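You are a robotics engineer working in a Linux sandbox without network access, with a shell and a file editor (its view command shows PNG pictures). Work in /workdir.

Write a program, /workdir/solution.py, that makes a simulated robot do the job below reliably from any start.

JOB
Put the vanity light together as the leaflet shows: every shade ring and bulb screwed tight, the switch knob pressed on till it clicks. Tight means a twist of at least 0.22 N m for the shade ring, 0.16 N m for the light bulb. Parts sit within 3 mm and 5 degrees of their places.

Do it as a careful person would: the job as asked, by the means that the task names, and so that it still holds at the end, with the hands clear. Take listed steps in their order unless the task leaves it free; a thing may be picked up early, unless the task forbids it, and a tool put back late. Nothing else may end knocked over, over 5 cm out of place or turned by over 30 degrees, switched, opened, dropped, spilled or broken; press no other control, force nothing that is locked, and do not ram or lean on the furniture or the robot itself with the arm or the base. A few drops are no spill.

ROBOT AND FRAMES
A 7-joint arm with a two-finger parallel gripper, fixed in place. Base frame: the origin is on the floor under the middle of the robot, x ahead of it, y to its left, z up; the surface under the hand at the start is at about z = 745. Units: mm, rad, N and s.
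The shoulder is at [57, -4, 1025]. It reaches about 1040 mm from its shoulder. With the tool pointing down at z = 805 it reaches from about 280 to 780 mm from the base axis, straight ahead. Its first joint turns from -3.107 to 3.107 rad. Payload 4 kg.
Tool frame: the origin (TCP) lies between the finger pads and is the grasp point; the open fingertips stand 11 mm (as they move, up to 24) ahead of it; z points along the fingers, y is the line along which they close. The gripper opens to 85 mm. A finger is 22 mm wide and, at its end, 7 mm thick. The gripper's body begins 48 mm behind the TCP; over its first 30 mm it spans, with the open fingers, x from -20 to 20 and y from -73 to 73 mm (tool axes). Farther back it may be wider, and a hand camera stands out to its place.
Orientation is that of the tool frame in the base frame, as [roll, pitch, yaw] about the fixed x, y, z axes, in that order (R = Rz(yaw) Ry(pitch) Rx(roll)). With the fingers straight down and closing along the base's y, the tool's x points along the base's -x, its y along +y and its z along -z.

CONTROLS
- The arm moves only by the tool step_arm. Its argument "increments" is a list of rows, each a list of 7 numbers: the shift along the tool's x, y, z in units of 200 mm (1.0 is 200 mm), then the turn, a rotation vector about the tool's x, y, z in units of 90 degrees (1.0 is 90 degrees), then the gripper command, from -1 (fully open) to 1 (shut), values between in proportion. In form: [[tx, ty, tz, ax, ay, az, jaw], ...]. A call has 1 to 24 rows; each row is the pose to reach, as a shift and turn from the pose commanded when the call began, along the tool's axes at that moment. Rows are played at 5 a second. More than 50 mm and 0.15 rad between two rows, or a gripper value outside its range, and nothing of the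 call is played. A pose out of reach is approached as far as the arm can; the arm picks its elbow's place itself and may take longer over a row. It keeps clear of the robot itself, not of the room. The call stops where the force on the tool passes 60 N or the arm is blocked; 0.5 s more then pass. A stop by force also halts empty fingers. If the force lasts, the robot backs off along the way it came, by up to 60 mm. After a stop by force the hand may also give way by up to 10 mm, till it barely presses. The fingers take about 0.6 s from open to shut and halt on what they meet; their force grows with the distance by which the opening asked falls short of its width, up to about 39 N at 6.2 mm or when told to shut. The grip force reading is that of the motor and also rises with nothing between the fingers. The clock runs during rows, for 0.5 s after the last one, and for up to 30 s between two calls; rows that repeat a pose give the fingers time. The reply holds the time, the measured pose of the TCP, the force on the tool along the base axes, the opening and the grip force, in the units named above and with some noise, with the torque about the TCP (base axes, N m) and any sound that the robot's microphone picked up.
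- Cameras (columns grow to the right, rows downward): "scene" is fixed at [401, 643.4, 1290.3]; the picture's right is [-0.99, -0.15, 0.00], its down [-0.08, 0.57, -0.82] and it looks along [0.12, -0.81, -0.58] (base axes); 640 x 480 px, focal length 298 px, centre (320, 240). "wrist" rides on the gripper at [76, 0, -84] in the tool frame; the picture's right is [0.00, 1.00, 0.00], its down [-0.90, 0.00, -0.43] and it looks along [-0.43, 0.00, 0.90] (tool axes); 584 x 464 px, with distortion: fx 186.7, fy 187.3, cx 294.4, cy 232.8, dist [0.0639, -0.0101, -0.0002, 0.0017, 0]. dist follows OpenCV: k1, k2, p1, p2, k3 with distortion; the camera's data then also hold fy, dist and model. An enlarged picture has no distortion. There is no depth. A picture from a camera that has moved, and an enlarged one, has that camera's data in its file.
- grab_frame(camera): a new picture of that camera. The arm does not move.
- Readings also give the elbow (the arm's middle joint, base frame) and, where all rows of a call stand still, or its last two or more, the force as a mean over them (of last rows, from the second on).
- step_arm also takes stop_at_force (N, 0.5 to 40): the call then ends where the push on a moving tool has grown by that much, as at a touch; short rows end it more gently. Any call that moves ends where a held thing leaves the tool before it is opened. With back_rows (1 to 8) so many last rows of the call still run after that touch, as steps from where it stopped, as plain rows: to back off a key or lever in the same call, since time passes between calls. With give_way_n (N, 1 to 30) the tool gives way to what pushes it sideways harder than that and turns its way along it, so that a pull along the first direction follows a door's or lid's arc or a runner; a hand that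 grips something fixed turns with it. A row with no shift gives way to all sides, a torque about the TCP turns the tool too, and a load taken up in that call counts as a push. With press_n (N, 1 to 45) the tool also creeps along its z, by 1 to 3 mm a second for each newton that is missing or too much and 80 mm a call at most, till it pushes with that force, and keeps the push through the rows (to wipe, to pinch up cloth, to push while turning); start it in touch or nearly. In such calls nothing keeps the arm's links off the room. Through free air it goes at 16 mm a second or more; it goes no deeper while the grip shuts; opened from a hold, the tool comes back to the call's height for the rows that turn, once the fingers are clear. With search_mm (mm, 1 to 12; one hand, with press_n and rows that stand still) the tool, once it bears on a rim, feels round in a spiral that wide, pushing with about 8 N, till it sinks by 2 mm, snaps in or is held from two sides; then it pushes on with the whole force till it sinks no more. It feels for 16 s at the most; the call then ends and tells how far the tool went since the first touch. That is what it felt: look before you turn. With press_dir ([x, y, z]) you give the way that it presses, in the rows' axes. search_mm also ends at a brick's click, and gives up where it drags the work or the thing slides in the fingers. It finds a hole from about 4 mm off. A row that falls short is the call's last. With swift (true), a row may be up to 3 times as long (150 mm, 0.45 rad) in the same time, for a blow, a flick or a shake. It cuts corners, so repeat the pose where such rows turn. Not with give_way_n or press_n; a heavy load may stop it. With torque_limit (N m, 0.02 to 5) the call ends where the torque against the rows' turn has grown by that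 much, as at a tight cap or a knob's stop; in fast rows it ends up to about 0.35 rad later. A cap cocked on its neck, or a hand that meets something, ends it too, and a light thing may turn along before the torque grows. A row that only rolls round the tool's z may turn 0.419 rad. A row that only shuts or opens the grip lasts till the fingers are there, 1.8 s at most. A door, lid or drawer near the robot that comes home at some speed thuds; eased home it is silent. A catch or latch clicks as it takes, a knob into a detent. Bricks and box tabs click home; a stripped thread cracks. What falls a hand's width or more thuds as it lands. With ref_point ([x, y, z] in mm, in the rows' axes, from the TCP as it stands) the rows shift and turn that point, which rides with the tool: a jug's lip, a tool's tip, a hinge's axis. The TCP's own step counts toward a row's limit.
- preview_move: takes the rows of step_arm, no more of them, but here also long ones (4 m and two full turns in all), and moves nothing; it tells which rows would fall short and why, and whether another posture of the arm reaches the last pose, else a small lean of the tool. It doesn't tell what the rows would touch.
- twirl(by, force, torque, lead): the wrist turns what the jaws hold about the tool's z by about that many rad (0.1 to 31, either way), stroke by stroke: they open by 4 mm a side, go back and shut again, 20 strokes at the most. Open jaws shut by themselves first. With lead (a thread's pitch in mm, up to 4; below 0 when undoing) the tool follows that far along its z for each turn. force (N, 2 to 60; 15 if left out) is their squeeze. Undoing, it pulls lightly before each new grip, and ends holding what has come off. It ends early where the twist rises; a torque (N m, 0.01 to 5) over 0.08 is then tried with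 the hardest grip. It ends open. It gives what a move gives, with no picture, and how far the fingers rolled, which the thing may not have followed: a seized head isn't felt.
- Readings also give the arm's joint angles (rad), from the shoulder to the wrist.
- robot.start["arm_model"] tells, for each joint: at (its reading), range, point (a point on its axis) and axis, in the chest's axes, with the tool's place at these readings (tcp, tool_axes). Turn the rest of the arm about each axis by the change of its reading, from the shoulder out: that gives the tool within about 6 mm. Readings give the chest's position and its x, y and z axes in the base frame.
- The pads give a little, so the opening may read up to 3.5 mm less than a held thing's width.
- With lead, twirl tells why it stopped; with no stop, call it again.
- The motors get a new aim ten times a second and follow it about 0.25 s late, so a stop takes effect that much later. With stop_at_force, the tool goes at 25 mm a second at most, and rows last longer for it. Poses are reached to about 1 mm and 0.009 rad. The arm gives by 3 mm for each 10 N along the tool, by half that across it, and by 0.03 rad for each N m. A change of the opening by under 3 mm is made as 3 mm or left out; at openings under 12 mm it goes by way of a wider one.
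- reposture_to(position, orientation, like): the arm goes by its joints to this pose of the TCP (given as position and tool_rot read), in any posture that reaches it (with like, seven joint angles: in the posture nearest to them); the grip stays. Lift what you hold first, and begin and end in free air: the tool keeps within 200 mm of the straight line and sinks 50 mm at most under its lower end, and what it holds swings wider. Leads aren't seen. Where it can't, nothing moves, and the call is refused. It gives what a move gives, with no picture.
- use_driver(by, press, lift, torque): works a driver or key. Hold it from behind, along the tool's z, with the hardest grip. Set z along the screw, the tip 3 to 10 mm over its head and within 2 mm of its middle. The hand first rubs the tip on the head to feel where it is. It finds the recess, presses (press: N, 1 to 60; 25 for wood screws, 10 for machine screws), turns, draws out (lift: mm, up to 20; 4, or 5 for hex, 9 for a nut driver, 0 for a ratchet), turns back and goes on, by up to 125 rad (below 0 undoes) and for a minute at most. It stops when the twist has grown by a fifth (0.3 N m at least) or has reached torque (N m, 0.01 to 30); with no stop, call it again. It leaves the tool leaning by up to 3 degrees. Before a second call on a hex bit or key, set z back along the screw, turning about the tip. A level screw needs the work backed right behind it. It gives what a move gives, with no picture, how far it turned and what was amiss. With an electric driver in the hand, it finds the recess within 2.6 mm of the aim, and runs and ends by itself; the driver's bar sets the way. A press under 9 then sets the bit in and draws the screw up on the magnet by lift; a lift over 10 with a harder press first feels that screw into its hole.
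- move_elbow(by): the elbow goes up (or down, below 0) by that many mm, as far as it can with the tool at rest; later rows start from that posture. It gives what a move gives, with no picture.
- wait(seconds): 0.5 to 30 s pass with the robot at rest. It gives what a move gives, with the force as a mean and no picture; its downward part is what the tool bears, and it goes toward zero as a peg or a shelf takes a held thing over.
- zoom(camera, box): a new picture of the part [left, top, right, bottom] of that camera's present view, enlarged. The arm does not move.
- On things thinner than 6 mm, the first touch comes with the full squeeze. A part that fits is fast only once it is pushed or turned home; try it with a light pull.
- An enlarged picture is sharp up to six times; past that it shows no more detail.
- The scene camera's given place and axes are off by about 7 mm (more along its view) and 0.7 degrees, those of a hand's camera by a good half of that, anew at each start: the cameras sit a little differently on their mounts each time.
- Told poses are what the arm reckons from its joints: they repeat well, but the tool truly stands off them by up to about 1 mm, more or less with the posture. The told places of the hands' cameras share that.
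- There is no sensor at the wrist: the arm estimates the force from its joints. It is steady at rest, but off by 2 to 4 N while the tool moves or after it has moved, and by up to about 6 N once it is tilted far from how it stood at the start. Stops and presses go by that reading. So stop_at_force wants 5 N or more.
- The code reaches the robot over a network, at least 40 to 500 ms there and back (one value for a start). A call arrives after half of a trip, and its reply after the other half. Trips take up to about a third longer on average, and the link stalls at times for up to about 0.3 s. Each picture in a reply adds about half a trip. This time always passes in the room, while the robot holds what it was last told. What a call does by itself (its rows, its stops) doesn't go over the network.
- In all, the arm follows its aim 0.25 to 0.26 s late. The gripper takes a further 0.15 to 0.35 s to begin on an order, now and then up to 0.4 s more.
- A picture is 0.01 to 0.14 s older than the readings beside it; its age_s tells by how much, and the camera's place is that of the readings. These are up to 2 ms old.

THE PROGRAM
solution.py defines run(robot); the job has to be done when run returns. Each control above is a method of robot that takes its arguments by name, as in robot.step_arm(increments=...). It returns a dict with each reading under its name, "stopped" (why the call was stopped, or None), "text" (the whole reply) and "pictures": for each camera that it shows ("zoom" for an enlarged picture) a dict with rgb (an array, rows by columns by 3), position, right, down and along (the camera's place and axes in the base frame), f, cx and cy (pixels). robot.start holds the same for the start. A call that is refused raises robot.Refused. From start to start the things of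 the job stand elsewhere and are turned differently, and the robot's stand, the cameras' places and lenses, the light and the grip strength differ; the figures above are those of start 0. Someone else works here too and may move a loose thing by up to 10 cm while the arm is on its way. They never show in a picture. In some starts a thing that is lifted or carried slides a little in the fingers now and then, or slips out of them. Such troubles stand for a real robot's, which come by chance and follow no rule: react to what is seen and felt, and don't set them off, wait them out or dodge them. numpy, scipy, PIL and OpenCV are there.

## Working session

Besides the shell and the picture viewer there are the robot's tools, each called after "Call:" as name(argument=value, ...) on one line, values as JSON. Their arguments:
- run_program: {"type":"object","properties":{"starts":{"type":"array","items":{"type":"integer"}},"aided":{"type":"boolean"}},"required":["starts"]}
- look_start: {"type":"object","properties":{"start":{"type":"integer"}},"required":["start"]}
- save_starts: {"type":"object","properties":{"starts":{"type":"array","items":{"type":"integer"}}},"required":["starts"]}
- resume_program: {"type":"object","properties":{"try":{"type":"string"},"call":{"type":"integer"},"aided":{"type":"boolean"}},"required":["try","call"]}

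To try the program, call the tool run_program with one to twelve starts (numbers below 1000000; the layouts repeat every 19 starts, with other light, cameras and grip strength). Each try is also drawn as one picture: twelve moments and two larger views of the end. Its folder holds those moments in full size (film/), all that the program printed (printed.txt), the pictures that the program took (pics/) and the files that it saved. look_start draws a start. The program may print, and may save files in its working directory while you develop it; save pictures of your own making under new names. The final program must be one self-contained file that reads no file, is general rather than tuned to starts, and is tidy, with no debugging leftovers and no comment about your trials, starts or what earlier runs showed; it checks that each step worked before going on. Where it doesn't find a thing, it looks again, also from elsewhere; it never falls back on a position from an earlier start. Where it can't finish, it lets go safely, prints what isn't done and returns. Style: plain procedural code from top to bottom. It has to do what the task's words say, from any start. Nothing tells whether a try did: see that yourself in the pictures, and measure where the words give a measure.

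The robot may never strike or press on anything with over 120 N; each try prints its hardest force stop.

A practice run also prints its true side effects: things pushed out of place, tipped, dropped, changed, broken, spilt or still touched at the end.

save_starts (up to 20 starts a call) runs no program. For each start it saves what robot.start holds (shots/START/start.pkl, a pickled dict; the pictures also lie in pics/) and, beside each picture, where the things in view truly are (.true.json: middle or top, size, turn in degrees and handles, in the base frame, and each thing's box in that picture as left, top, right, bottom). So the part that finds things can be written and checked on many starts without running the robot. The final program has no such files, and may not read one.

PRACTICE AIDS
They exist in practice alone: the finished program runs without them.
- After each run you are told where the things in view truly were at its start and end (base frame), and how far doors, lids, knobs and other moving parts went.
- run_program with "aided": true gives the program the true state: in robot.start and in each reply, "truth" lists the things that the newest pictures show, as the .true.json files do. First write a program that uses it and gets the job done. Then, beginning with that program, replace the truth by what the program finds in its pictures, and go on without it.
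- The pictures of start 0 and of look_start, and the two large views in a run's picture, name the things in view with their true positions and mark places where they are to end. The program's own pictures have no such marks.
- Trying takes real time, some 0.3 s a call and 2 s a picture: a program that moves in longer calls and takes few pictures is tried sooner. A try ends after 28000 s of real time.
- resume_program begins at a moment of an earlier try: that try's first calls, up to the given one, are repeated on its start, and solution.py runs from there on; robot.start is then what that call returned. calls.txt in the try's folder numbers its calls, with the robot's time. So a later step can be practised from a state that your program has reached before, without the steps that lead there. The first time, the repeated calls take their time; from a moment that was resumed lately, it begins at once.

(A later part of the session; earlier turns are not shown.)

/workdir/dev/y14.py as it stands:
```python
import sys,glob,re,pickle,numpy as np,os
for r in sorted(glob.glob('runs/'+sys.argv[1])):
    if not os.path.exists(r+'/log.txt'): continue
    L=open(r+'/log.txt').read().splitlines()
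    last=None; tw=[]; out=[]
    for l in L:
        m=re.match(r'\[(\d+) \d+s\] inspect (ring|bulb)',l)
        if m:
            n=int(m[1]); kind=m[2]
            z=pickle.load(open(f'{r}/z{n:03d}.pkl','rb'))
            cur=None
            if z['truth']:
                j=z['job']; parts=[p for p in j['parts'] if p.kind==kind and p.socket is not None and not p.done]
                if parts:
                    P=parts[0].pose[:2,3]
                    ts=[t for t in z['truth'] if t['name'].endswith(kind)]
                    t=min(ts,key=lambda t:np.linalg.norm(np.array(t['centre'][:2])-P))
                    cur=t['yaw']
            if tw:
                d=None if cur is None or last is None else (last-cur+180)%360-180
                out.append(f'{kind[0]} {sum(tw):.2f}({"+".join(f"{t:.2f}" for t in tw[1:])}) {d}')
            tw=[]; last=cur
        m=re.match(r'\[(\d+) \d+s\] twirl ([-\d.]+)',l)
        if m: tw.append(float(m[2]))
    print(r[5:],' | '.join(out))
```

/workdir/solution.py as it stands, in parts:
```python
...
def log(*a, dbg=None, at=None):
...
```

Call:
run_program(starts=[107,110,113,142,116,117,118,119], aided=true)

```text
start 107: the program ran to its end; ended at 1507 s after 534 calls; force stops 0; side effects: none; picture: runs/034_start107/film.png
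truly, at the start (base frame, mm): lamp bar middle [565.0, 270.0, 781.0], turned -90.0 degrees; glass shade middle [732.0, 686.0, 775.0], turned 4.0 degrees; glass shade middle [477.0, 737.0, 775.0], turned 9.0 degrees; glass shade middle [534.0, -134.0, 775.0], turned -127.0 degrees; shade ring middle [451.0, 521.0, 760.0], turned 145.0 degrees; light bulb middle [347.0, 212.0, 765.0], turned -33.0 degrees; shade ring middle [372.0, 431.0, 760.0], turned 140.0 degrees; light bulb middle [410.0, 140.0, 790.0], turned -90.0 degrees; shade ring middle [381.0, 327.0, 760.0], turned 133.0 degrees; light bulb middle [788.0, 33.0, 765.0], turned 97.0 degrees; switch knob middle [472.0, 141.0, 756.0], turned 61.0 degrees; bulb holder middle [410.0, 140.0, 756.0], turned -90.0 degrees; leaflet middle [800.0, 325.0, 878.0], turned -91.0 degrees
truly, at the end (base frame, mm): lamp bar middle [565.0, 270.0, 781.0], turned -90.0 degrees; glass shade middle [565.0, 270.0, 809.0], turned -30.0 degrees; glass shade middle [566.0, 429.0, 809.0], turned -30.0 degrees; glass shade middle [565.0, 110.0, 809.0], turned -90.0 degrees; shade ring middle [565.0, 110.0, 797.0], turned 87.0 degrees; light bulb middle [565.0, 430.0, 835.0], turned 162.0 degrees; shade ring middle [565.0, 430.0, 797.0], turned 131.0 degrees; light bulb middle [565.0, 110.0, 835.0], turned -105.0 degrees; shade ring middle [565.0, 270.0, 797.0], turned 124.0 degrees; light bulb middle [565.0, 270.0, 835.0], turned 122.0 degrees; switch knob middle [564.0, 18.0, 783.0], turned 47.0 degrees; bulb holder middle [410.0, 140.0, 756.0], turned -90.0 degrees; leaflet middle [800.0, 325.0, 878.0], turned -91.0 degrees
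Trouble: the fingers met something on their way to the shade.
Tightened a ring to 0.48 N m.
Tightened a ring to 0.50 N m.
Tightened a ring to 0.55 N m.
Tightened a bulb to 0.75 N m.
Tightened a bulb to 0.69 N m.
Tightened a bulb to 0.68 N m.
The vanity light is assembled.

start 110: the program ran to its end; ended at 1378 s after 550 calls; force stops 0; side effects: none; picture: runs/034_start110/film.png
truly, at the start (base frame, mm): lamp bar middle [615.0, 170.0, 781.0], turned -90.0 degrees; glass shade middle [726.0, 642.0, 775.0], turned 143.0 degrees; glass shade middle [470.0, 454.0, 775.0], turned -82.0 degrees; glass shade middle [419.0, -167.0, 775.0], turned -92.0 degrees; shade ring middle [484.0, 262.0, 760.0], turned 47.0 degrees; light bulb middle [713.0, 185.0, 765.0], turned 161.0 degrees; shade ring middle [384.0, 115.0, 760.0], turned -56.0 degrees; light bulb middle [728.0, -149.0, 765.0], turned 173.0 degrees; shade ring middle [387.0, -3.0, 760.0], turned -120.0 degrees; light bulb middle [489.0, 3.0, 790.0], turned -91.0 degrees; switch knob middle [624.0, -178.0, 756.0], turned -171.0 degrees
truly, at the end (base frame, mm): lamp bar middle [614.0, 170.0, 781.0], turned -90.0 degrees; glass shade middle [615.0, 171.0, 809.0], turned 90.0 degrees; glass shade middle [614.0, 331.0, 809.0], turned -89.0 degrees; glass shade middle [615.0, 10.0, 809.0], turned -90.0 degrees; shade ring middle [614.0, 330.0, 797.0], turned 44.0 degrees; light bulb middle [614.0, 170.0, 835.0], turned -162.0 degrees; shade ring middle [614.0, 170.0, 797.0], turned -68.0 degrees; light bulb middle [614.0, 330.0, 835.0], turned 89.0 degrees; shade ring middle [614.0, 10.0, 797.0], turned -120.0 degrees; light bulb middle [614.0, 10.0, 835.0], turned -90.0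 degrees; switch knob middle [614.0, -82.0, 783.0], turned -156.0 degrees; bulb holder middle [489.0, 78.0, 756.0], turned -91.0 degrees
Tightened a ring to 0.41 N m.
Tightened a ring to 0.37 N m.
Tightened a ring to 0.37 N m.
Tightened a bulb to 0.54 N m.
Tightened a bulb to 0.69 N m.
Tightened a bulb to 0.69 N m.
The vanity light is assembled.

start 113: the program ran to its end; ended at 1491 s after 527 calls; force stops 0; side effects: none; picture: runs/034_start113/film.png
truly, at the start (base frame, mm): lamp bar middle [565.0, 220.0, 781.0], turned -90.0 degrees; glass shade middle [672.0, 627.0, 775.0], turned 179.0 degrees; glass shade middle [447.0, 665.0, 775.0], turned 159.0 degrees; glass shade middle [384.0, -137.0, 775.0], turned 144.0 degrees; shade ring middle [393.0, 380.0, 760.0], turned 139.0 degrees; light bulb middle [677.0, -86.0, 765.0], turned -144.0 degrees; shade ring middle [351.0, 496.0, 760.0], turned 83.0 degrees; light bulb middle [430.0, 93.0, 765.0], turned -59.0 degrees; shade ring middle [433.0, 276.0, 760.0], turned 154.0 degrees; light bulb middle [700.0, -201.0, 765.0], turned -143.0 degrees; switch knob middle [619.0, -171.0, 756.0], turned 179.0 degrees; bulb holder middle [377.0, 101.0, 756.0], turned -88.0 degrees
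truly, at the end (base frame, mm): lamp bar middle [565.0, 220.0, 781.0], turned -90.0 degrees; glass shade middle [564.0, 219.0, 809.0], turned 150.0 degrees; glass shade middle [564.0, 380.0, 809.0], turned 150.0 degrees; glass shade middle [565.0, 59.0, 809.0], turned 150.0 degrees; shade ring middle [565.0, 380.0, 797.0], turned 133.0 degrees; light bulb middle [565.0, 220.0, 835.0], turned -53.0 degrees; shade ring middle [565.0, 60.0, 797.0], turned 35.0 degrees; light bulb middle [565.0, 60.0, 835.0], turned 81.0 degrees; shade ring middle [565.0, 220.0, 797.0], turned 146.0 degrees; light bulb middle [565.0, 380.0, 835.0], turned 147.0 degrees; switch knob middle [565.0, -32.0, 783.0], turned -161.0 degrees; bulb holder middle [377.0, 101.0, 756.0], turned -88.0 degrees
Tightened a ring to 0.51 N m.
Tightened a ring to 0.47 N m.
Tightened a ring to 0.51 N m.
Tightened a bulb to 0.65 N m.
Tightened a bulb to 0.74 N m.
Tightened a bulb to 0.66 N m.
The vanity light is assembled.

start 142: the program ran to its end; ended at 1475 s after 484 calls; force stops 0; side effects: none; picture: runs/034_start142/film.png
truly, at the start (base frame, mm): lamp bar middle [694.0, 207.0, 781.0], turned -87.0 degrees; glass shade middle [793.0, 663.0, 775.0], turned 145.0 degrees; glass shade middle [537.0, 661.0, 775.0], turned -141.0 degrees; glass shade middle [522.0, -169.0, 775.0], turned -180.0 degrees; shade ring middle [565.0, 469.0, 760.0], turned -158.0 degrees; light bulb middle [455.0, 462.0, 765.0], turned 15.0 degrees; shade ring middle [467.0, 323.0, 760.0], turned -86.0 degrees; light bulb middle [497.0, 233.0, 765.0], turned -99.0 degrees; shade ring middle [423.0, 108.0, 760.0], turned 4.0 degrees; light bulb middle [663.0, -153.0, 765.0], turned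 139.0 degrees; switch knob middle [574.0, 14.0, 756.0], turned 100.0 degrees; bulb holder middle [510.0, 90.0, 756.0], turned -90.0 degrees
truly, at the end (base frame, mm): lamp bar middle [692.0, 208.0, 781.0], turned -87.0 degrees; glass shade middle [692.0, 208.0, 809.0], turned 93.0 degrees; glass shade middle [682.0, 366.0, 809.0], turned -147.0 degrees; glass shade middle [702.0, 47.0, 809.0], turned -146.0 degrees; shade ring middle [692.0, 208.0, 797.0], turned 158.0 degrees; light bulb middle [682.0, 368.0, 835.0], turned 120.0 degrees; shade ring middle [682.0, 368.0, 797.0], turned -84.0 degrees; light bulb middle [692.0, 208.0, 835.0], turned -176.0 degrees; shade ring middle [701.0, 48.0, 797.0], turned -32.0 degrees; light bulb middle [701.0, 48.0, 835.0], turned -136.0 degrees; switch knob middle [706.0, -44.0, 783.0], turned 82.0 degrees; bulb holder middle [510.0, 90.0, 756.0], turned -90.0 degrees
Tightened a ring to 0.51 N m.
Tightened a ring to 0.61 N m.
Tightened a ring to 0.67 N m.
Tightened a bulb to 1.02 N m.
Tightened a bulb to 0.92 N m.
Tightened a bulb to 1.02 N m.
The vanity light is assembled.

start 116: the program ran to its end; ended at 1365 s after 489 calls; force stops 0; side effects: none; picture: runs/034_start116/film.png
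truly, at the start (base frame, mm): lamp bar middle [649.0, 172.0, 781.0], turned -91.0 degrees; glass shade middle [620.0, 589.0, 775.0], turned -83.0 degrees; glass shade middle [432.0, 493.0, 775.0], turned 101.0 degrees; glass shade middle [453.0, -214.0, 775.0], turned -88.0 degrees; shade ring middle [476.0, 331.0, 760.0], turned -94.0 degrees; light bulb middle [541.0, 131.0, 765.0], turned 28.0 degrees; shade ring middle [386.0, -29.0, 760.0], turned -23.0 degrees; light bulb middle [646.0, -199.0, 765.0], turned 12.0 degrees; shade ring middle [450.0, 251.0, 760.0], turned 20.0 degrees; light bulb middle [460.0, -35.0, 790.0], turned -90.0 degrees; switch knob middle [568.0, -179.0, 756.0], turned -159.0 degrees; bulb holder middle [460.0, 40.0, 756.0], turned -90.0 degrees
truly, at the end (base frame, mm): lamp bar middle [648.0, 172.0, 781.0], turned -91.0 degrees; glass shade middle [648.0, 172.0, 809.0], turned -31.0 degrees; glass shade middle [652.0, 332.0, 809.0], turned 89.0 degrees; glass shade middle [644.0, 12.0, 809.0], turned -32.0 degrees; shade ring middle [651.0, 332.0, 797.0], turned -113.0 degrees; light bulb middle [651.0, 332.0, 835.0], turned 110.0 degrees; shade ring middle [644.0, 12.0, 797.0], turned -30.0 degrees; light bulb middle [648.0, 172.0, 835.0], turned 96.0 degrees; shade ring middle [648.0, 172.0, 797.0], turned -25.0 degrees; light bulb middle [644.0, 12.0, 835.0], turned -79.0 degrees; switch knob middle [642.0, -80.0, 783.0], turned -145.0 degrees; bulb holder middle [460.0, 40.0, 756.0], turned -90.0 degrees
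Tightened a ring to 0.50 N m.
Tightened a ring to 0.54 N m.
Tightened a ring to 0.52 N m.
Tightened a bulb to 0.75 N m.
Tightened a bulb to 0.75 N m.
Tightened a bulb to 0.59 N m.
The vanity light is assembled.

start 117: the program ran to its end; ended at 1333 s after 465 calls; force stops 0; side effects: none; picture: runs/034_start117/film.png
truly, at the start (base frame, mm): lamp bar middle [576.0, 185.0, 781.0], turned -89.0 degrees; glass shade middle [718.0, 594.0, 775.0], turned -17.0 degrees; glass shade middle [493.0, 638.0, 775.0], turned 76.0 degrees; glass shade middle [651.0, -217.0, 775.0], turned -78.0 degrees; shade ring middle [457.0, 231.0, 760.0], turned -9.0 degrees; light bulb middle [321.0, 31.0, 765.0], turned 149.0 degrees; shade ring middle [445.0, 310.0, 760.0], turned 129.0 degrees; light bulb middle [325.0, 142.0, 765.0], turned 157.0 degrees; shade ring middle [366.0, 489.0, 760.0], turned 21.0 degrees; light bulb middle [391.0, -237.0, 765.0], turned -70.0 degrees; switch knob middle [692.0, -43.0, 756.0], turned 59.0 degrees; bulb holder middle [410.0, 40.0, 756.0], turned -90.0 degrees; leaflet middle [765.0, 220.0, 878.0], turned -92.0 degrees
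truly, at the end (base frame, mm): lamp bar middle [575.0, 185.0, 781.0], turned -89.0 degrees; glass shade middle [575.0, 185.0, 809.0], turned -89.0 degrees; glass shade middle [573.0, 345.0, 809.0], turned 31.0 degrees; glass shade middle [578.0, 25.0, 809.0], turned -29.0 degrees; shade ring middle [578.0, 25.0, 797.0], turned -41.0 degrees; light bulb middle [573.0, 345.0, 835.0], turned 168.0 degrees; shade ring middle [573.0, 345.0, 797.0], turned 116.0 degrees; light bulb middle [575.0, 185.0, 835.0], turned 174.0 degrees; shade ring middle [575.0, 185.0, 797.0], turned -26.0 degrees; light bulb middle [578.0, 25.0, 835.0], turned -7.0 degrees; switch knob middle [579.0, -67.0, 783.0], turned 108.0 degrees; leaflet middle [765.0, 220.0, 878.0], turned -92.0 degrees; bulb holder middle [410.0, 40.0, 756.0], turned -90.0 degrees
Tightened a ring to 0.51 N m.
Tightened a ring to 0.44 N m.
Tightened a ring to 0.71 N m.
Tightened a bulb to 0.97 N m.
Tightened a bulb to 0.90 N m.
Tightened a bulb to 1.19 N m.
The vanity light is assembled.

start 118: the program ran to its end; ended at 1307 s after 463 calls; force stops 0; side effects: none; picture: runs/034_start118/film.png
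truly, at the start (base frame, mm): lamp bar middle [627.0, 120.0, 781.0], turned -98.0 degrees; glass shade middle [751.0, 510.0, 775.0], turned 86.0 degrees; glass shade middle [565.0, 620.0, 775.0], turned 179.0 degrees; glass shade middle [508.0, -278.0, 775.0], turned -94.0 degrees; shade ring middle [463.0, 354.0, 760.0], turned 177.0 degrees; light bulb middle [377.0, 102.0, 765.0], turned -7.0 degrees; shade ring middle [397.0, 280.0, 760.0], turned 37.0 degrees; light bulb middle [476.0, 14.0, 790.0], turned -90.0 degrees; shade ring middle [411.0, 195.0, 760.0], turned 27.0 degrees; light bulb middle [400.0, -20.0, 765.0], turned 6.0 degrees; switch knob middle [752.0, -203.0, 756.0], turned 23.0 degrees; bulb holder middle [476.0, 14.0, 756.0], turned -90.0 degrees
truly, at the end (base frame, mm): lamp bar middle [627.0, 120.0, 781.0], turned -98.0 degrees; glass shade middle [628.0, 120.0, 809.0], turned 22.0 degrees; glass shade middle [650.0, 279.0, 809.0], turned 142.0 degrees; glass shade middle [604.0, -39.0, 809.0], turned -39.0 degrees; shade ring middle [604.0, -39.0, 797.0], turned 122.0 degrees; light bulb middle [649.0, 278.0, 835.0], turned 109.0 degrees; shade ring middle [649.0, 278.0, 797.0], turned 24.0 degrees; light bulb middle [604.0, -39.0, 835.0], turned -98.0 degrees; shade ring middle [627.0, 120.0, 797.0], turned 10.0 degrees; light bulb middle [627.0, 120.0, 835.0], turned 111.0 degrees; switch knob middle [591.0, -130.0, 783.0], turned 30.0 degrees; bulb holder middle [476.0, 14.0, 756.0], turned -90.0 degrees; leaflet middle [907.0, 173.0, 878.0], turned -95.0 degrees
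Tightened a ring to 0.74 N m.
Tightened a ring to 0.67 N m.
Tightened a ring to 0.47 N m.
Tightened a bulb to 1.20 N m.
Tightened a bulb to 1.00 N m.
Tightened a bulb to 0.99 N m.
The vanity light is assembled.

start 119: the program ran to its end; ended at 1427 s after 498 calls; force stops 0; side effects: none; picture: runs/034_start119/film.png
truly, at the start (base frame, mm): lamp bar middle [615.0, 170.0, 781.0], turned -90.0 degrees; glass shade middle [786.0, 576.0, 775.0], turned -175.0 degrees; glass shade middle [542.0, 583.0, 775.0], turned -86.0 degrees; glass shade middle [487.0, -257.0, 775.0], turned -116.0 degrees; shade ring middle [470.0, 323.0, 760.0], turned 106.0 degrees; light bulb middle [465.0, 193.0, 765.0], turned -73.0 degrees; shade ring middle [376.0, 180.0, 760.0], turned 113.0 degrees; light bulb middle [484.0, 13.0, 790.0], turned -95.0 degrees; shade ring middle [375.0, 47.0, 760.0], turned -163.0 degrees; light bulb middle [388.0, -73.0, 765.0], turned 178.0 degrees; switch knob middle [648.0, -182.0, 756.0], turned -15.0 degrees; bulb holder middle [484.0, 13.0, 756.0], turned -95.0 degrees
truly, at the end (base frame, mm): lamp bar middle [615.0, 170.0, 781.0], turned -90.0 degrees; glass shade middle [614.0, 170.0, 809.0], turned 150.0 degrees; glass shade middle [615.0, 330.0, 809.0], turned -90.0 degrees; glass shade middle [615.0, 9.0, 809.0], turned -90.0 degrees; shade ring middle [615.0, 330.0, 797.0], turned 81.0 degrees; light bulb middle [615.0, 170.0, 835.0], turned 117.0 degrees; shade ring middle [615.0, 170.0, 797.0], turned 104.0 degrees; light bulb middle [615.0, 10.0, 835.0], turned -90.0 degrees; shade ring middle [615.0, 10.0, 797.0], turned 180.0 degrees; light bulb middle [615.0, 330.0, 835.0], turned -171.0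 degrees; switch knob middle [615.0, -82.0, 783.0], turned 3.0 degrees; bulb holder middle [484.0, 13.0, 756.0], turned -95.0 degrees
Tightened a ring to 0.57 N m.
Tightened a ring to 0.53 N m.
Tightened a ring to 0.65 N m.
Tightened a bulb to 1.03 N m.
Tightened a bulb to 0.92 N m.
Tightened a bulb to 0.89 N m.
The vanity light is assembled.
```

```bash
cd /workdir; python3 dev/y14.py '034_*'; grep -B3 -A8 "PRINT Trouble" runs/034_start107/log.txt | cut -c1-200; grep -h "inspect bulb" runs/034_start142/log.txt | cut -c1-150; grep -h "twirl" runs/034_start142/log.txt | cut -c1-200
```

```text
034_start107 r 18.76(4.76) 10.0 | r 19.06(5.06) 9.0 | r 19.15(5.15) 10.0 | b 18.40(4.40) 0.0 | b 18.71(4.71) 0.0 | b 18.54(4.54) 0.0
034_start110 r 18.94(4.94) 10.0 | r 19.11(5.11) 10.0 | r 18.57(4.57) 10.0 | b 18.68(4.68) 0.0 | b 18.45(4.45) 0.0 | b 18.71(4.71) 0.0
034_start113 r 18.56(4.56) 10.0 | r 18.92(4.92) 11.0 | r 18.90(4.90) 11.0 | b 18.61(4.61) -1.0 | b 18.70(4.70) 0.0 | b 18.54(4.54) 0.0
034_start116 r 18.40(4.40) 10.0 | r 19.24(5.24) 9.0 | r 18.64(4.64) 9.0 | b 18.21(4.21) 0.0 | b 18.71(4.71) 0.0 | b 18.54(4.54) 0.0
034_start117 r 18.92(4.92) 10.0 | r 18.56(4.56) 11.0 | r 18.94(4.94) 12.0 | b 18.85(4.85) 0.0 | b 18.62(4.62) 0.0 | b 18.54(4.54) -1.0
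034_start118 r 18.94(4.94) 10.0 | r 18.57(4.57) 10.0 | r 18.92(4.92) 11.0 | b 18.56(4.56) 0.0 | b 18.45(4.45) 0.0 | b 18.71(4.71) 0.0
034_start119 r 18.85(4.85) 10.0 | r 18.90(4.90) 10.0 | r 18.80(4.80) 9.0 | b 18.57(4.57) 0.0 | b 18.71(4.71) 0.0 | b 18.71(4.71) 0.0
034_start142 r 18.87(4.87) 10.0 | r 18.75(4.75) 10.0 | r 18.89(4.89) 11.0 | b 18.82(4.82) -1.0 | b 18.87(4.87) 0.0 | b 18.54(4.54) 0.0
[95 174s] plan shade pick [ -0.15 486.72 796.75  -0.35  -0.01   0.02] place [  0.33 500.97 830.95  -0.34  -0.07   0.19] hold [-20.   0.   0.] 81.82
[97 177s] confirm shade 0.89 [-0.07 -0.12  0.36] | true-est [0.3 0.  0.4] tilt 0 est 0
[100 185s]   >> step_arm stopped in row 6: the force on the tool changed by as much as was aske None [543.4, -63.2, 821.2] [0.3, 2.0, 0.6] 29.6
[100 185s] PRINT Trouble: the fingers met something on their way to the shade.
[100 185s] attempt:1756 / next_step:1746 / bring:1575 / pick_up:1350 q [0.387, 0.766, 0.492, 1.662, 0.019, 0.826, -0.143]
[105 196s] track [0, 1, 2]
[105 196s]    bar [-0.34  0.52] 0.01 99.94
[105 196s] bring shade [(0.4, array([476., 736.]), 0), (0.4, array([ 534., -134.]), 2), (3.2, array([730., 685.]), 0)]
[108 201s] confirm shade 0.85 [ 0.65  0.81 -0.16] | true-est [ 0.7 -0.1  0.7] tilt 0 est 0
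[111 203s] plan shade pick [  1.09 788.22 796.83  -0.14  -0.32   1.17] place [  0.77 616.63 830.95  -0.24  -0.25   0.8 ] hold [-20.   0.   0.] 81.82
[113 208s] confirm shade 0.9 [-0.38  0.44  0.19] | true-est [ 1.1 -0.6  0.5] tilt 0 est 0
[121 226s] hold shade 0.74 [ 0.22  0.79 -0.4 ] [ 0.06 -0.22 -0.06] | true-est [ 0.6 -0.1  0. ] tilt 1 est 0
[345 925s] inspect bulb 0.99 [-0.09  0.08 11.04] [ 0.05 -0.02 -0.01] | true-est [-0.   0.   0.3] tilt 0 est 0
[363 1052s] inspect bulb 0.95 [-0.01 -1.81  1.66] [-0.08 -0.04 -7.7 ] | true-est [-0.1  0.2 -1.3] tilt 0 est 0
[394 1112s] inspect bulb 0.94 [-0.11 -0.03 11.1 ] [ 0.01 -0.04  0.01] | true-est [-0.4  0.3  0.2] tilt 0 est 0
[412 1241s] inspect bulb 0.98 [0.02 0.07 0.74] [-0.02  0.04 -0.  ] | true-est [-0.4  0.4 -0.4] tilt 0 est 0
[464 1349s] inspect bulb 0.97 [-0.47 -0.08 11.63] [-0.03  0.03 -0.16] | true-est [ 0.3 -0.1 -0.3] tilt 0 est 0
[482 1471s] inspect bulb 0.94 [ 0.1  -0.    0.36] [-0.04  0.06 -0.  ] | true-est [ 0.2  0.5 -0. ] tilt 0 est 0
[208 454s] twirl 14.0 None [ 0.11  0.49 -4.02] 70.4
[209 494s] twirl 4.87 the twist at the wrist rose to the torque asked for [-0.49 -0.11 -6.62] 71.3
[256 635s] twirl 14.0 None [ 0.48  1.75 -4.99] 70.7
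[257 673s] twirl 4.75 the twist at the wrist rose to the torque asked for [-0.62 -0.15 -6.69] 70.4
[303 814s] twirl 14.0 None [ 0.05 -0.22 -5.02] 70.4
[304 853s] twirl 4.89 the twist at the wrist rose to the torque asked for [ 0.45  0.38 -7.22] 70.4
[351 1005s] twirl 14.0 None [-5.32 -1.77 -6.01] 67.3
[352 1036s] twirl 4.82 the twist at the wrist rose to the torque asked for [-3.92  0.23 -7.71] 67.6
[400 1186s] twirl 14.0 None [-0.05 -0.03 -5.37] 67.6
[401 1226s] twirl 4.87 the twist at the wrist rose to the torque asked for [-0.15  0.07 -7.87] 67.6
[470 1424s] twirl 14.0 None [ 0.5  -0.47 -6.29] 67.3
[471 1455s] twirl 4.54 the twist at the wrist rose to the torque asked for [ 0.4  -0.37 -7.49] 67.6
```

```bash
cd /workdir; sed -n '/^345 /,/^366 /p' runs/034_start142/trace.txt | grep -v "^ " | cut -c1-260 | sed 's/step_arm play<//'; for d in runs/0[23]*; do s=${d##*start}; if [ $((s % 19)) = 9 ] && [ -f $d/log.txt ]; then echo $d; grep "\] twirl" $d/log.txt | sed 's/the twist at the wrist rose to the torque asked for/T/' | cut -c1-80 | awk '{printf "%s | ", $0} END {print ""}' | sed 's/\[[0-9]* [0-9]*s\] twirl//g'; fi; done
```

```text
345 925.3 zoom take_picture<picture_of<inspect<finish {'camera': 'wrist', 'box': [246, 199, 360, 290]} rows 0 p None F None T None gap None ff None q None None None
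346 927.9 set_fingers<screw_tight<finish {} rows 4 p [670.2, 366.1, 921.3] F [0.9, -1.6, 0.5] T [0.13, 0.2, 0.03] gap 62.3 ff 0.0 q [0.463, 1.117, -0.412, 0.433, 0.374, 1.545, 1.401] None None
348 929.5 follow<travel<screw_tight {} rows 3 p [685.8, 367.4, 916.7] F [-0.2, -1.2, 0.4] T [0.13, 0.04, 0.0] gap 62.3 ff 0.0 q [0.487, 1.201, -0.4, 0.25, 0.377, 1.63, 1.44] None None
349 933.2 feel_way<screw_tight<finish {'stop_at_force': 8.0} rows 14 p [684.3, 366.7, 890.4] F [0.1, -0.4, -0.3] T [0.01, 0.11, 0.09] gap 62.3 ff 0.0 q [0.49, 1.236, -0.391, 0.253, 0.379, 1.618, 1.436] None None
350 936.6 feel_way<screw_tight<finish {'stop_at_force': 8.0} rows 13 p [685.0, 367.0, 865.0] F [-0.3, -1.4, -0.1] T [0.25, -0.03, 0.0] gap 62.3 ff 0.1 q [0.494, 1.292, -0.389, 0.204, 0.372, 1.632, 1.452] None None
351 1004.6 twirl screw_tight<finish<next_step<attempt {'by': 14, 'force': 20, 'torque': 0.38, 'lead': 3.63} rows 0 p [679.7, 365.2, 859.7] F [0.0, -1.5, -0.6] T [0.23, 0.0, 0.05] gap 67.3 ff 0.0 q [0.518, 1.23, -0.084, 0.332, 0.079, 1.552, 0.052] None None
352 1035.7 twirl screw_tight<finish<next_step<attempt {'by': 14, 'force': 20, 'torque': 0.38, 'lead': 3.63} rows 0 p [681.1, 367.2, 858.0] F [-0.5, -2.1, 0.1] T [0.22, -0.03, 0.01] gap 67.6 ff 0.0 q [0.534, 1.244, -0.009, 0.304, 0.017, 1.566, -0.717] the twist
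353 1037.3 follow<final_twist<screw_tight {} rows 3 p [681.1, 367.2, 858.0] F [-0.4, -2.1, 0.1] T [0.22, -0.02, 0.01] gap 62.3 ff 0.0 q [0.534, 1.244, -0.009, 0.304, 0.017, 1.566, -0.717] None None
354 1039.5 set_fingers<final_twist<screw_tight {} rows 4 p [681.1, 367.5, 858.3] F [-0.4, -2.1, -0.4] T [0.23, -0.02, 0.02] gap 46.5 ff 32.7 q [0.536, 1.244, -0.009, 0.3, 0.017, 1.567, -0.717] None None
355 1041.0 final_twist<screw_tight<finish {} rows 3 p [681.1, 367.5, 858.3] F [-0.2, -2.2, -0.4] T [0.17, 0.02, 0.99] gap 46.5 ff 32.6 q [0.536, 1.246, -0.005, 0.298, 0.016, 1.569, -0.75] None None
356 1042.4 final_twist<screw_tight<finish {} rows 3 p [681.2, 367.6, 858.3] F [0.2, -2.3, -0.6] T [0.1, 0.03, 0.99] gap 45.9 ff 32.7 q [0.538, 1.248, 0.0, 0.295, 0.01, 1.573, -0.81] None None
357 1043.8 final_twist<screw_tight<finish {} rows 3 p [680.7, 367.8, 858.3] F [-0.3, -1.5, -0.5] T [0.09, 0.05, 1.08] gap 46.5 ff 32.9 q [0.534, 1.257, 0.002, 0.274, 0.002, 1.588, -0.864] None None
358 1045.8 set_fingers<final_twist<screw_tight {} rows 4 p [680.6, 367.9, 858.2] F [0.8, -1.2, -0.1] T [0.01, 0.13, 0.1] gap 66.3 ff 0.1 q [0.539, 1.248, 0.007, 0.295, 0.003, 1.573, -0.894] None None
359 1047.6 set_fingers<screw_tight<finish {} rows 4 p [680.6, 368.0, 858.3] F [0.8, -1.2, -0.2] T [0.02, 0.15, 0.1] gap 66.3 ff 0.1 q [0.539, 1.248, 0.007, 0.295, 0.003, 1.573, -0.894] None None
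360 1050.0 follow<screw_tight<finish {} rows 8 p [680.7, 367.2, 908.0] F [-0.2, -0.6, -0.8] T [0.03, -0.07, 0.07] gap 66.3 ff 0.1 q [0.534, 1.192, 0.003, 0.262, -0.002, 1.63, -0.892] None None
362 1051.7 follow<viewpoint<inspect {} rows 3 p [670.2, 367.1, 921.1] F [-0.3, -1.4, -0.5] T [0.19, 0.03, 0.03] gap 66.3 ff 0.1 q [0.538, 1.1, -0.002, 0.424, -0.002, 1.541, -0.899] None None
363 1051.7 zoom take_picture<picture_of<inspect<finish {'camera': 'wrist', 'box': [234, 180, 352, 274]} rows 0 p None F None T None gap None ff None q None None None
365 1056.1 follow<overlook<check_bar {} rows 12 p [629.2, 186.2, 1014.8] F [0.0, -1.8, -0.6] T [0.19, 0.01, 0.04] gap 85.2 ff 0.0 q [0.246, 0.649, -0.143, 1.049, 0.098, 1.337, -0.063] None None
366 1056.1 zoom take_picture<picture_of<overlook<check_bar {'camera': 'wrist', 'box': [132, 33, 451, 287]} rows 0 p None F None T None gap None ff None q None None None
runs/022_start66
 14.0 None [-0.96  0.21 -5.2 ] 70.7 |  4.94 T [-1.06  0.51 -7.2 ] 70.7 |  0.0 T [-1.06  0.41 -7.1 ] 70.7 |  0.28 T [ 0.02 -0.2   0.84] 70.4 | 
runs/023_start85

runs/024_start104
 14.0 None [-0.47 -0.1  -5.35] 70.8 |  5.04 T [ 0.13 -0.1  -7.75] 70.4 |  0.02 T [ 0.23  0.   -7.65] 70.4 |  14.0 None [ 0.66  1.06 -5.45] 70.4 |  5.38 T [-0.64 -0.14 -7.75] 70.0 |  0.02 T [-0.54 -0.84 -7.75] 71.2 |  14.0 None [-0.42  0.33 -6.31] 70.4 |  5.17 T [-1.12 -0.07 -8.81] 70.4 |  0.02 T [-1.22 -0.07 -8.81] 70.4 |  14.0 None [-0.44  0.1  -6.47] 67.2 |  4.71 T [-0.44  0.5  -9.17] 67.2 |  0.04 T [-0.94  0.8  -8.47] 67.2 |  12.08 None [ 3.5   1.54 -6.52] 67.2 |  6.46 T [ 2.4   0.74 -8.12] 67.2 |  0.02 T [ 2.    0.74 -7.62] 67.2 |  14.0 None [ 0.3   0.32 -7.36] 67.2 |  4.56 T [ 0.8  -0.18 -9.46] 67.2 |  0.02 T [ 0.7  -0.18 -8.86] 67.2 | 
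runs/032_start123

runs/033_start123

runs/034_start142
 14.0 None [ 0.11  0.49 -4.02] 70.4 |  4.87 T [-0.49 -0.11 -6.62] 71.3 |  14.0 None [ 0.48  1.75 -4.99] 70.7 |  4.75 T [-0.62 -0.15 -6.69] 70.4 |  14.0 None [ 0.05 -0.22 -5.02] 70.4 |  4.89 T [ 0.45  0.38 -7.22] 70.4 |  14.0 None [-5.32 -1.77 -6.01] 67.3 |  4.82 T [-3.92  0.23 -7.71] 67.6 |  14.0 None [-0.05 -0.03 -5.37] 67.6 |  4.87 T [-0.15  0.07 -7.87] 67.6 |  14.0 None [ 0.5  -0.47 -6.29] 67.3 |  4.54 T [ 0.4  -0.37 -7.49] 67.6 | 
```

```bash
cd /workdir; python3 dev/final.py; grep -c "truth\|log(" solution.py; cp solution.py dev/final_v1.py; md5sum solution.py
```

```text
unused top: ['run']
1778 lines; longest 120 0 over 120
0
12e29a11ac58f6870632df97b3372058  solution.py
```

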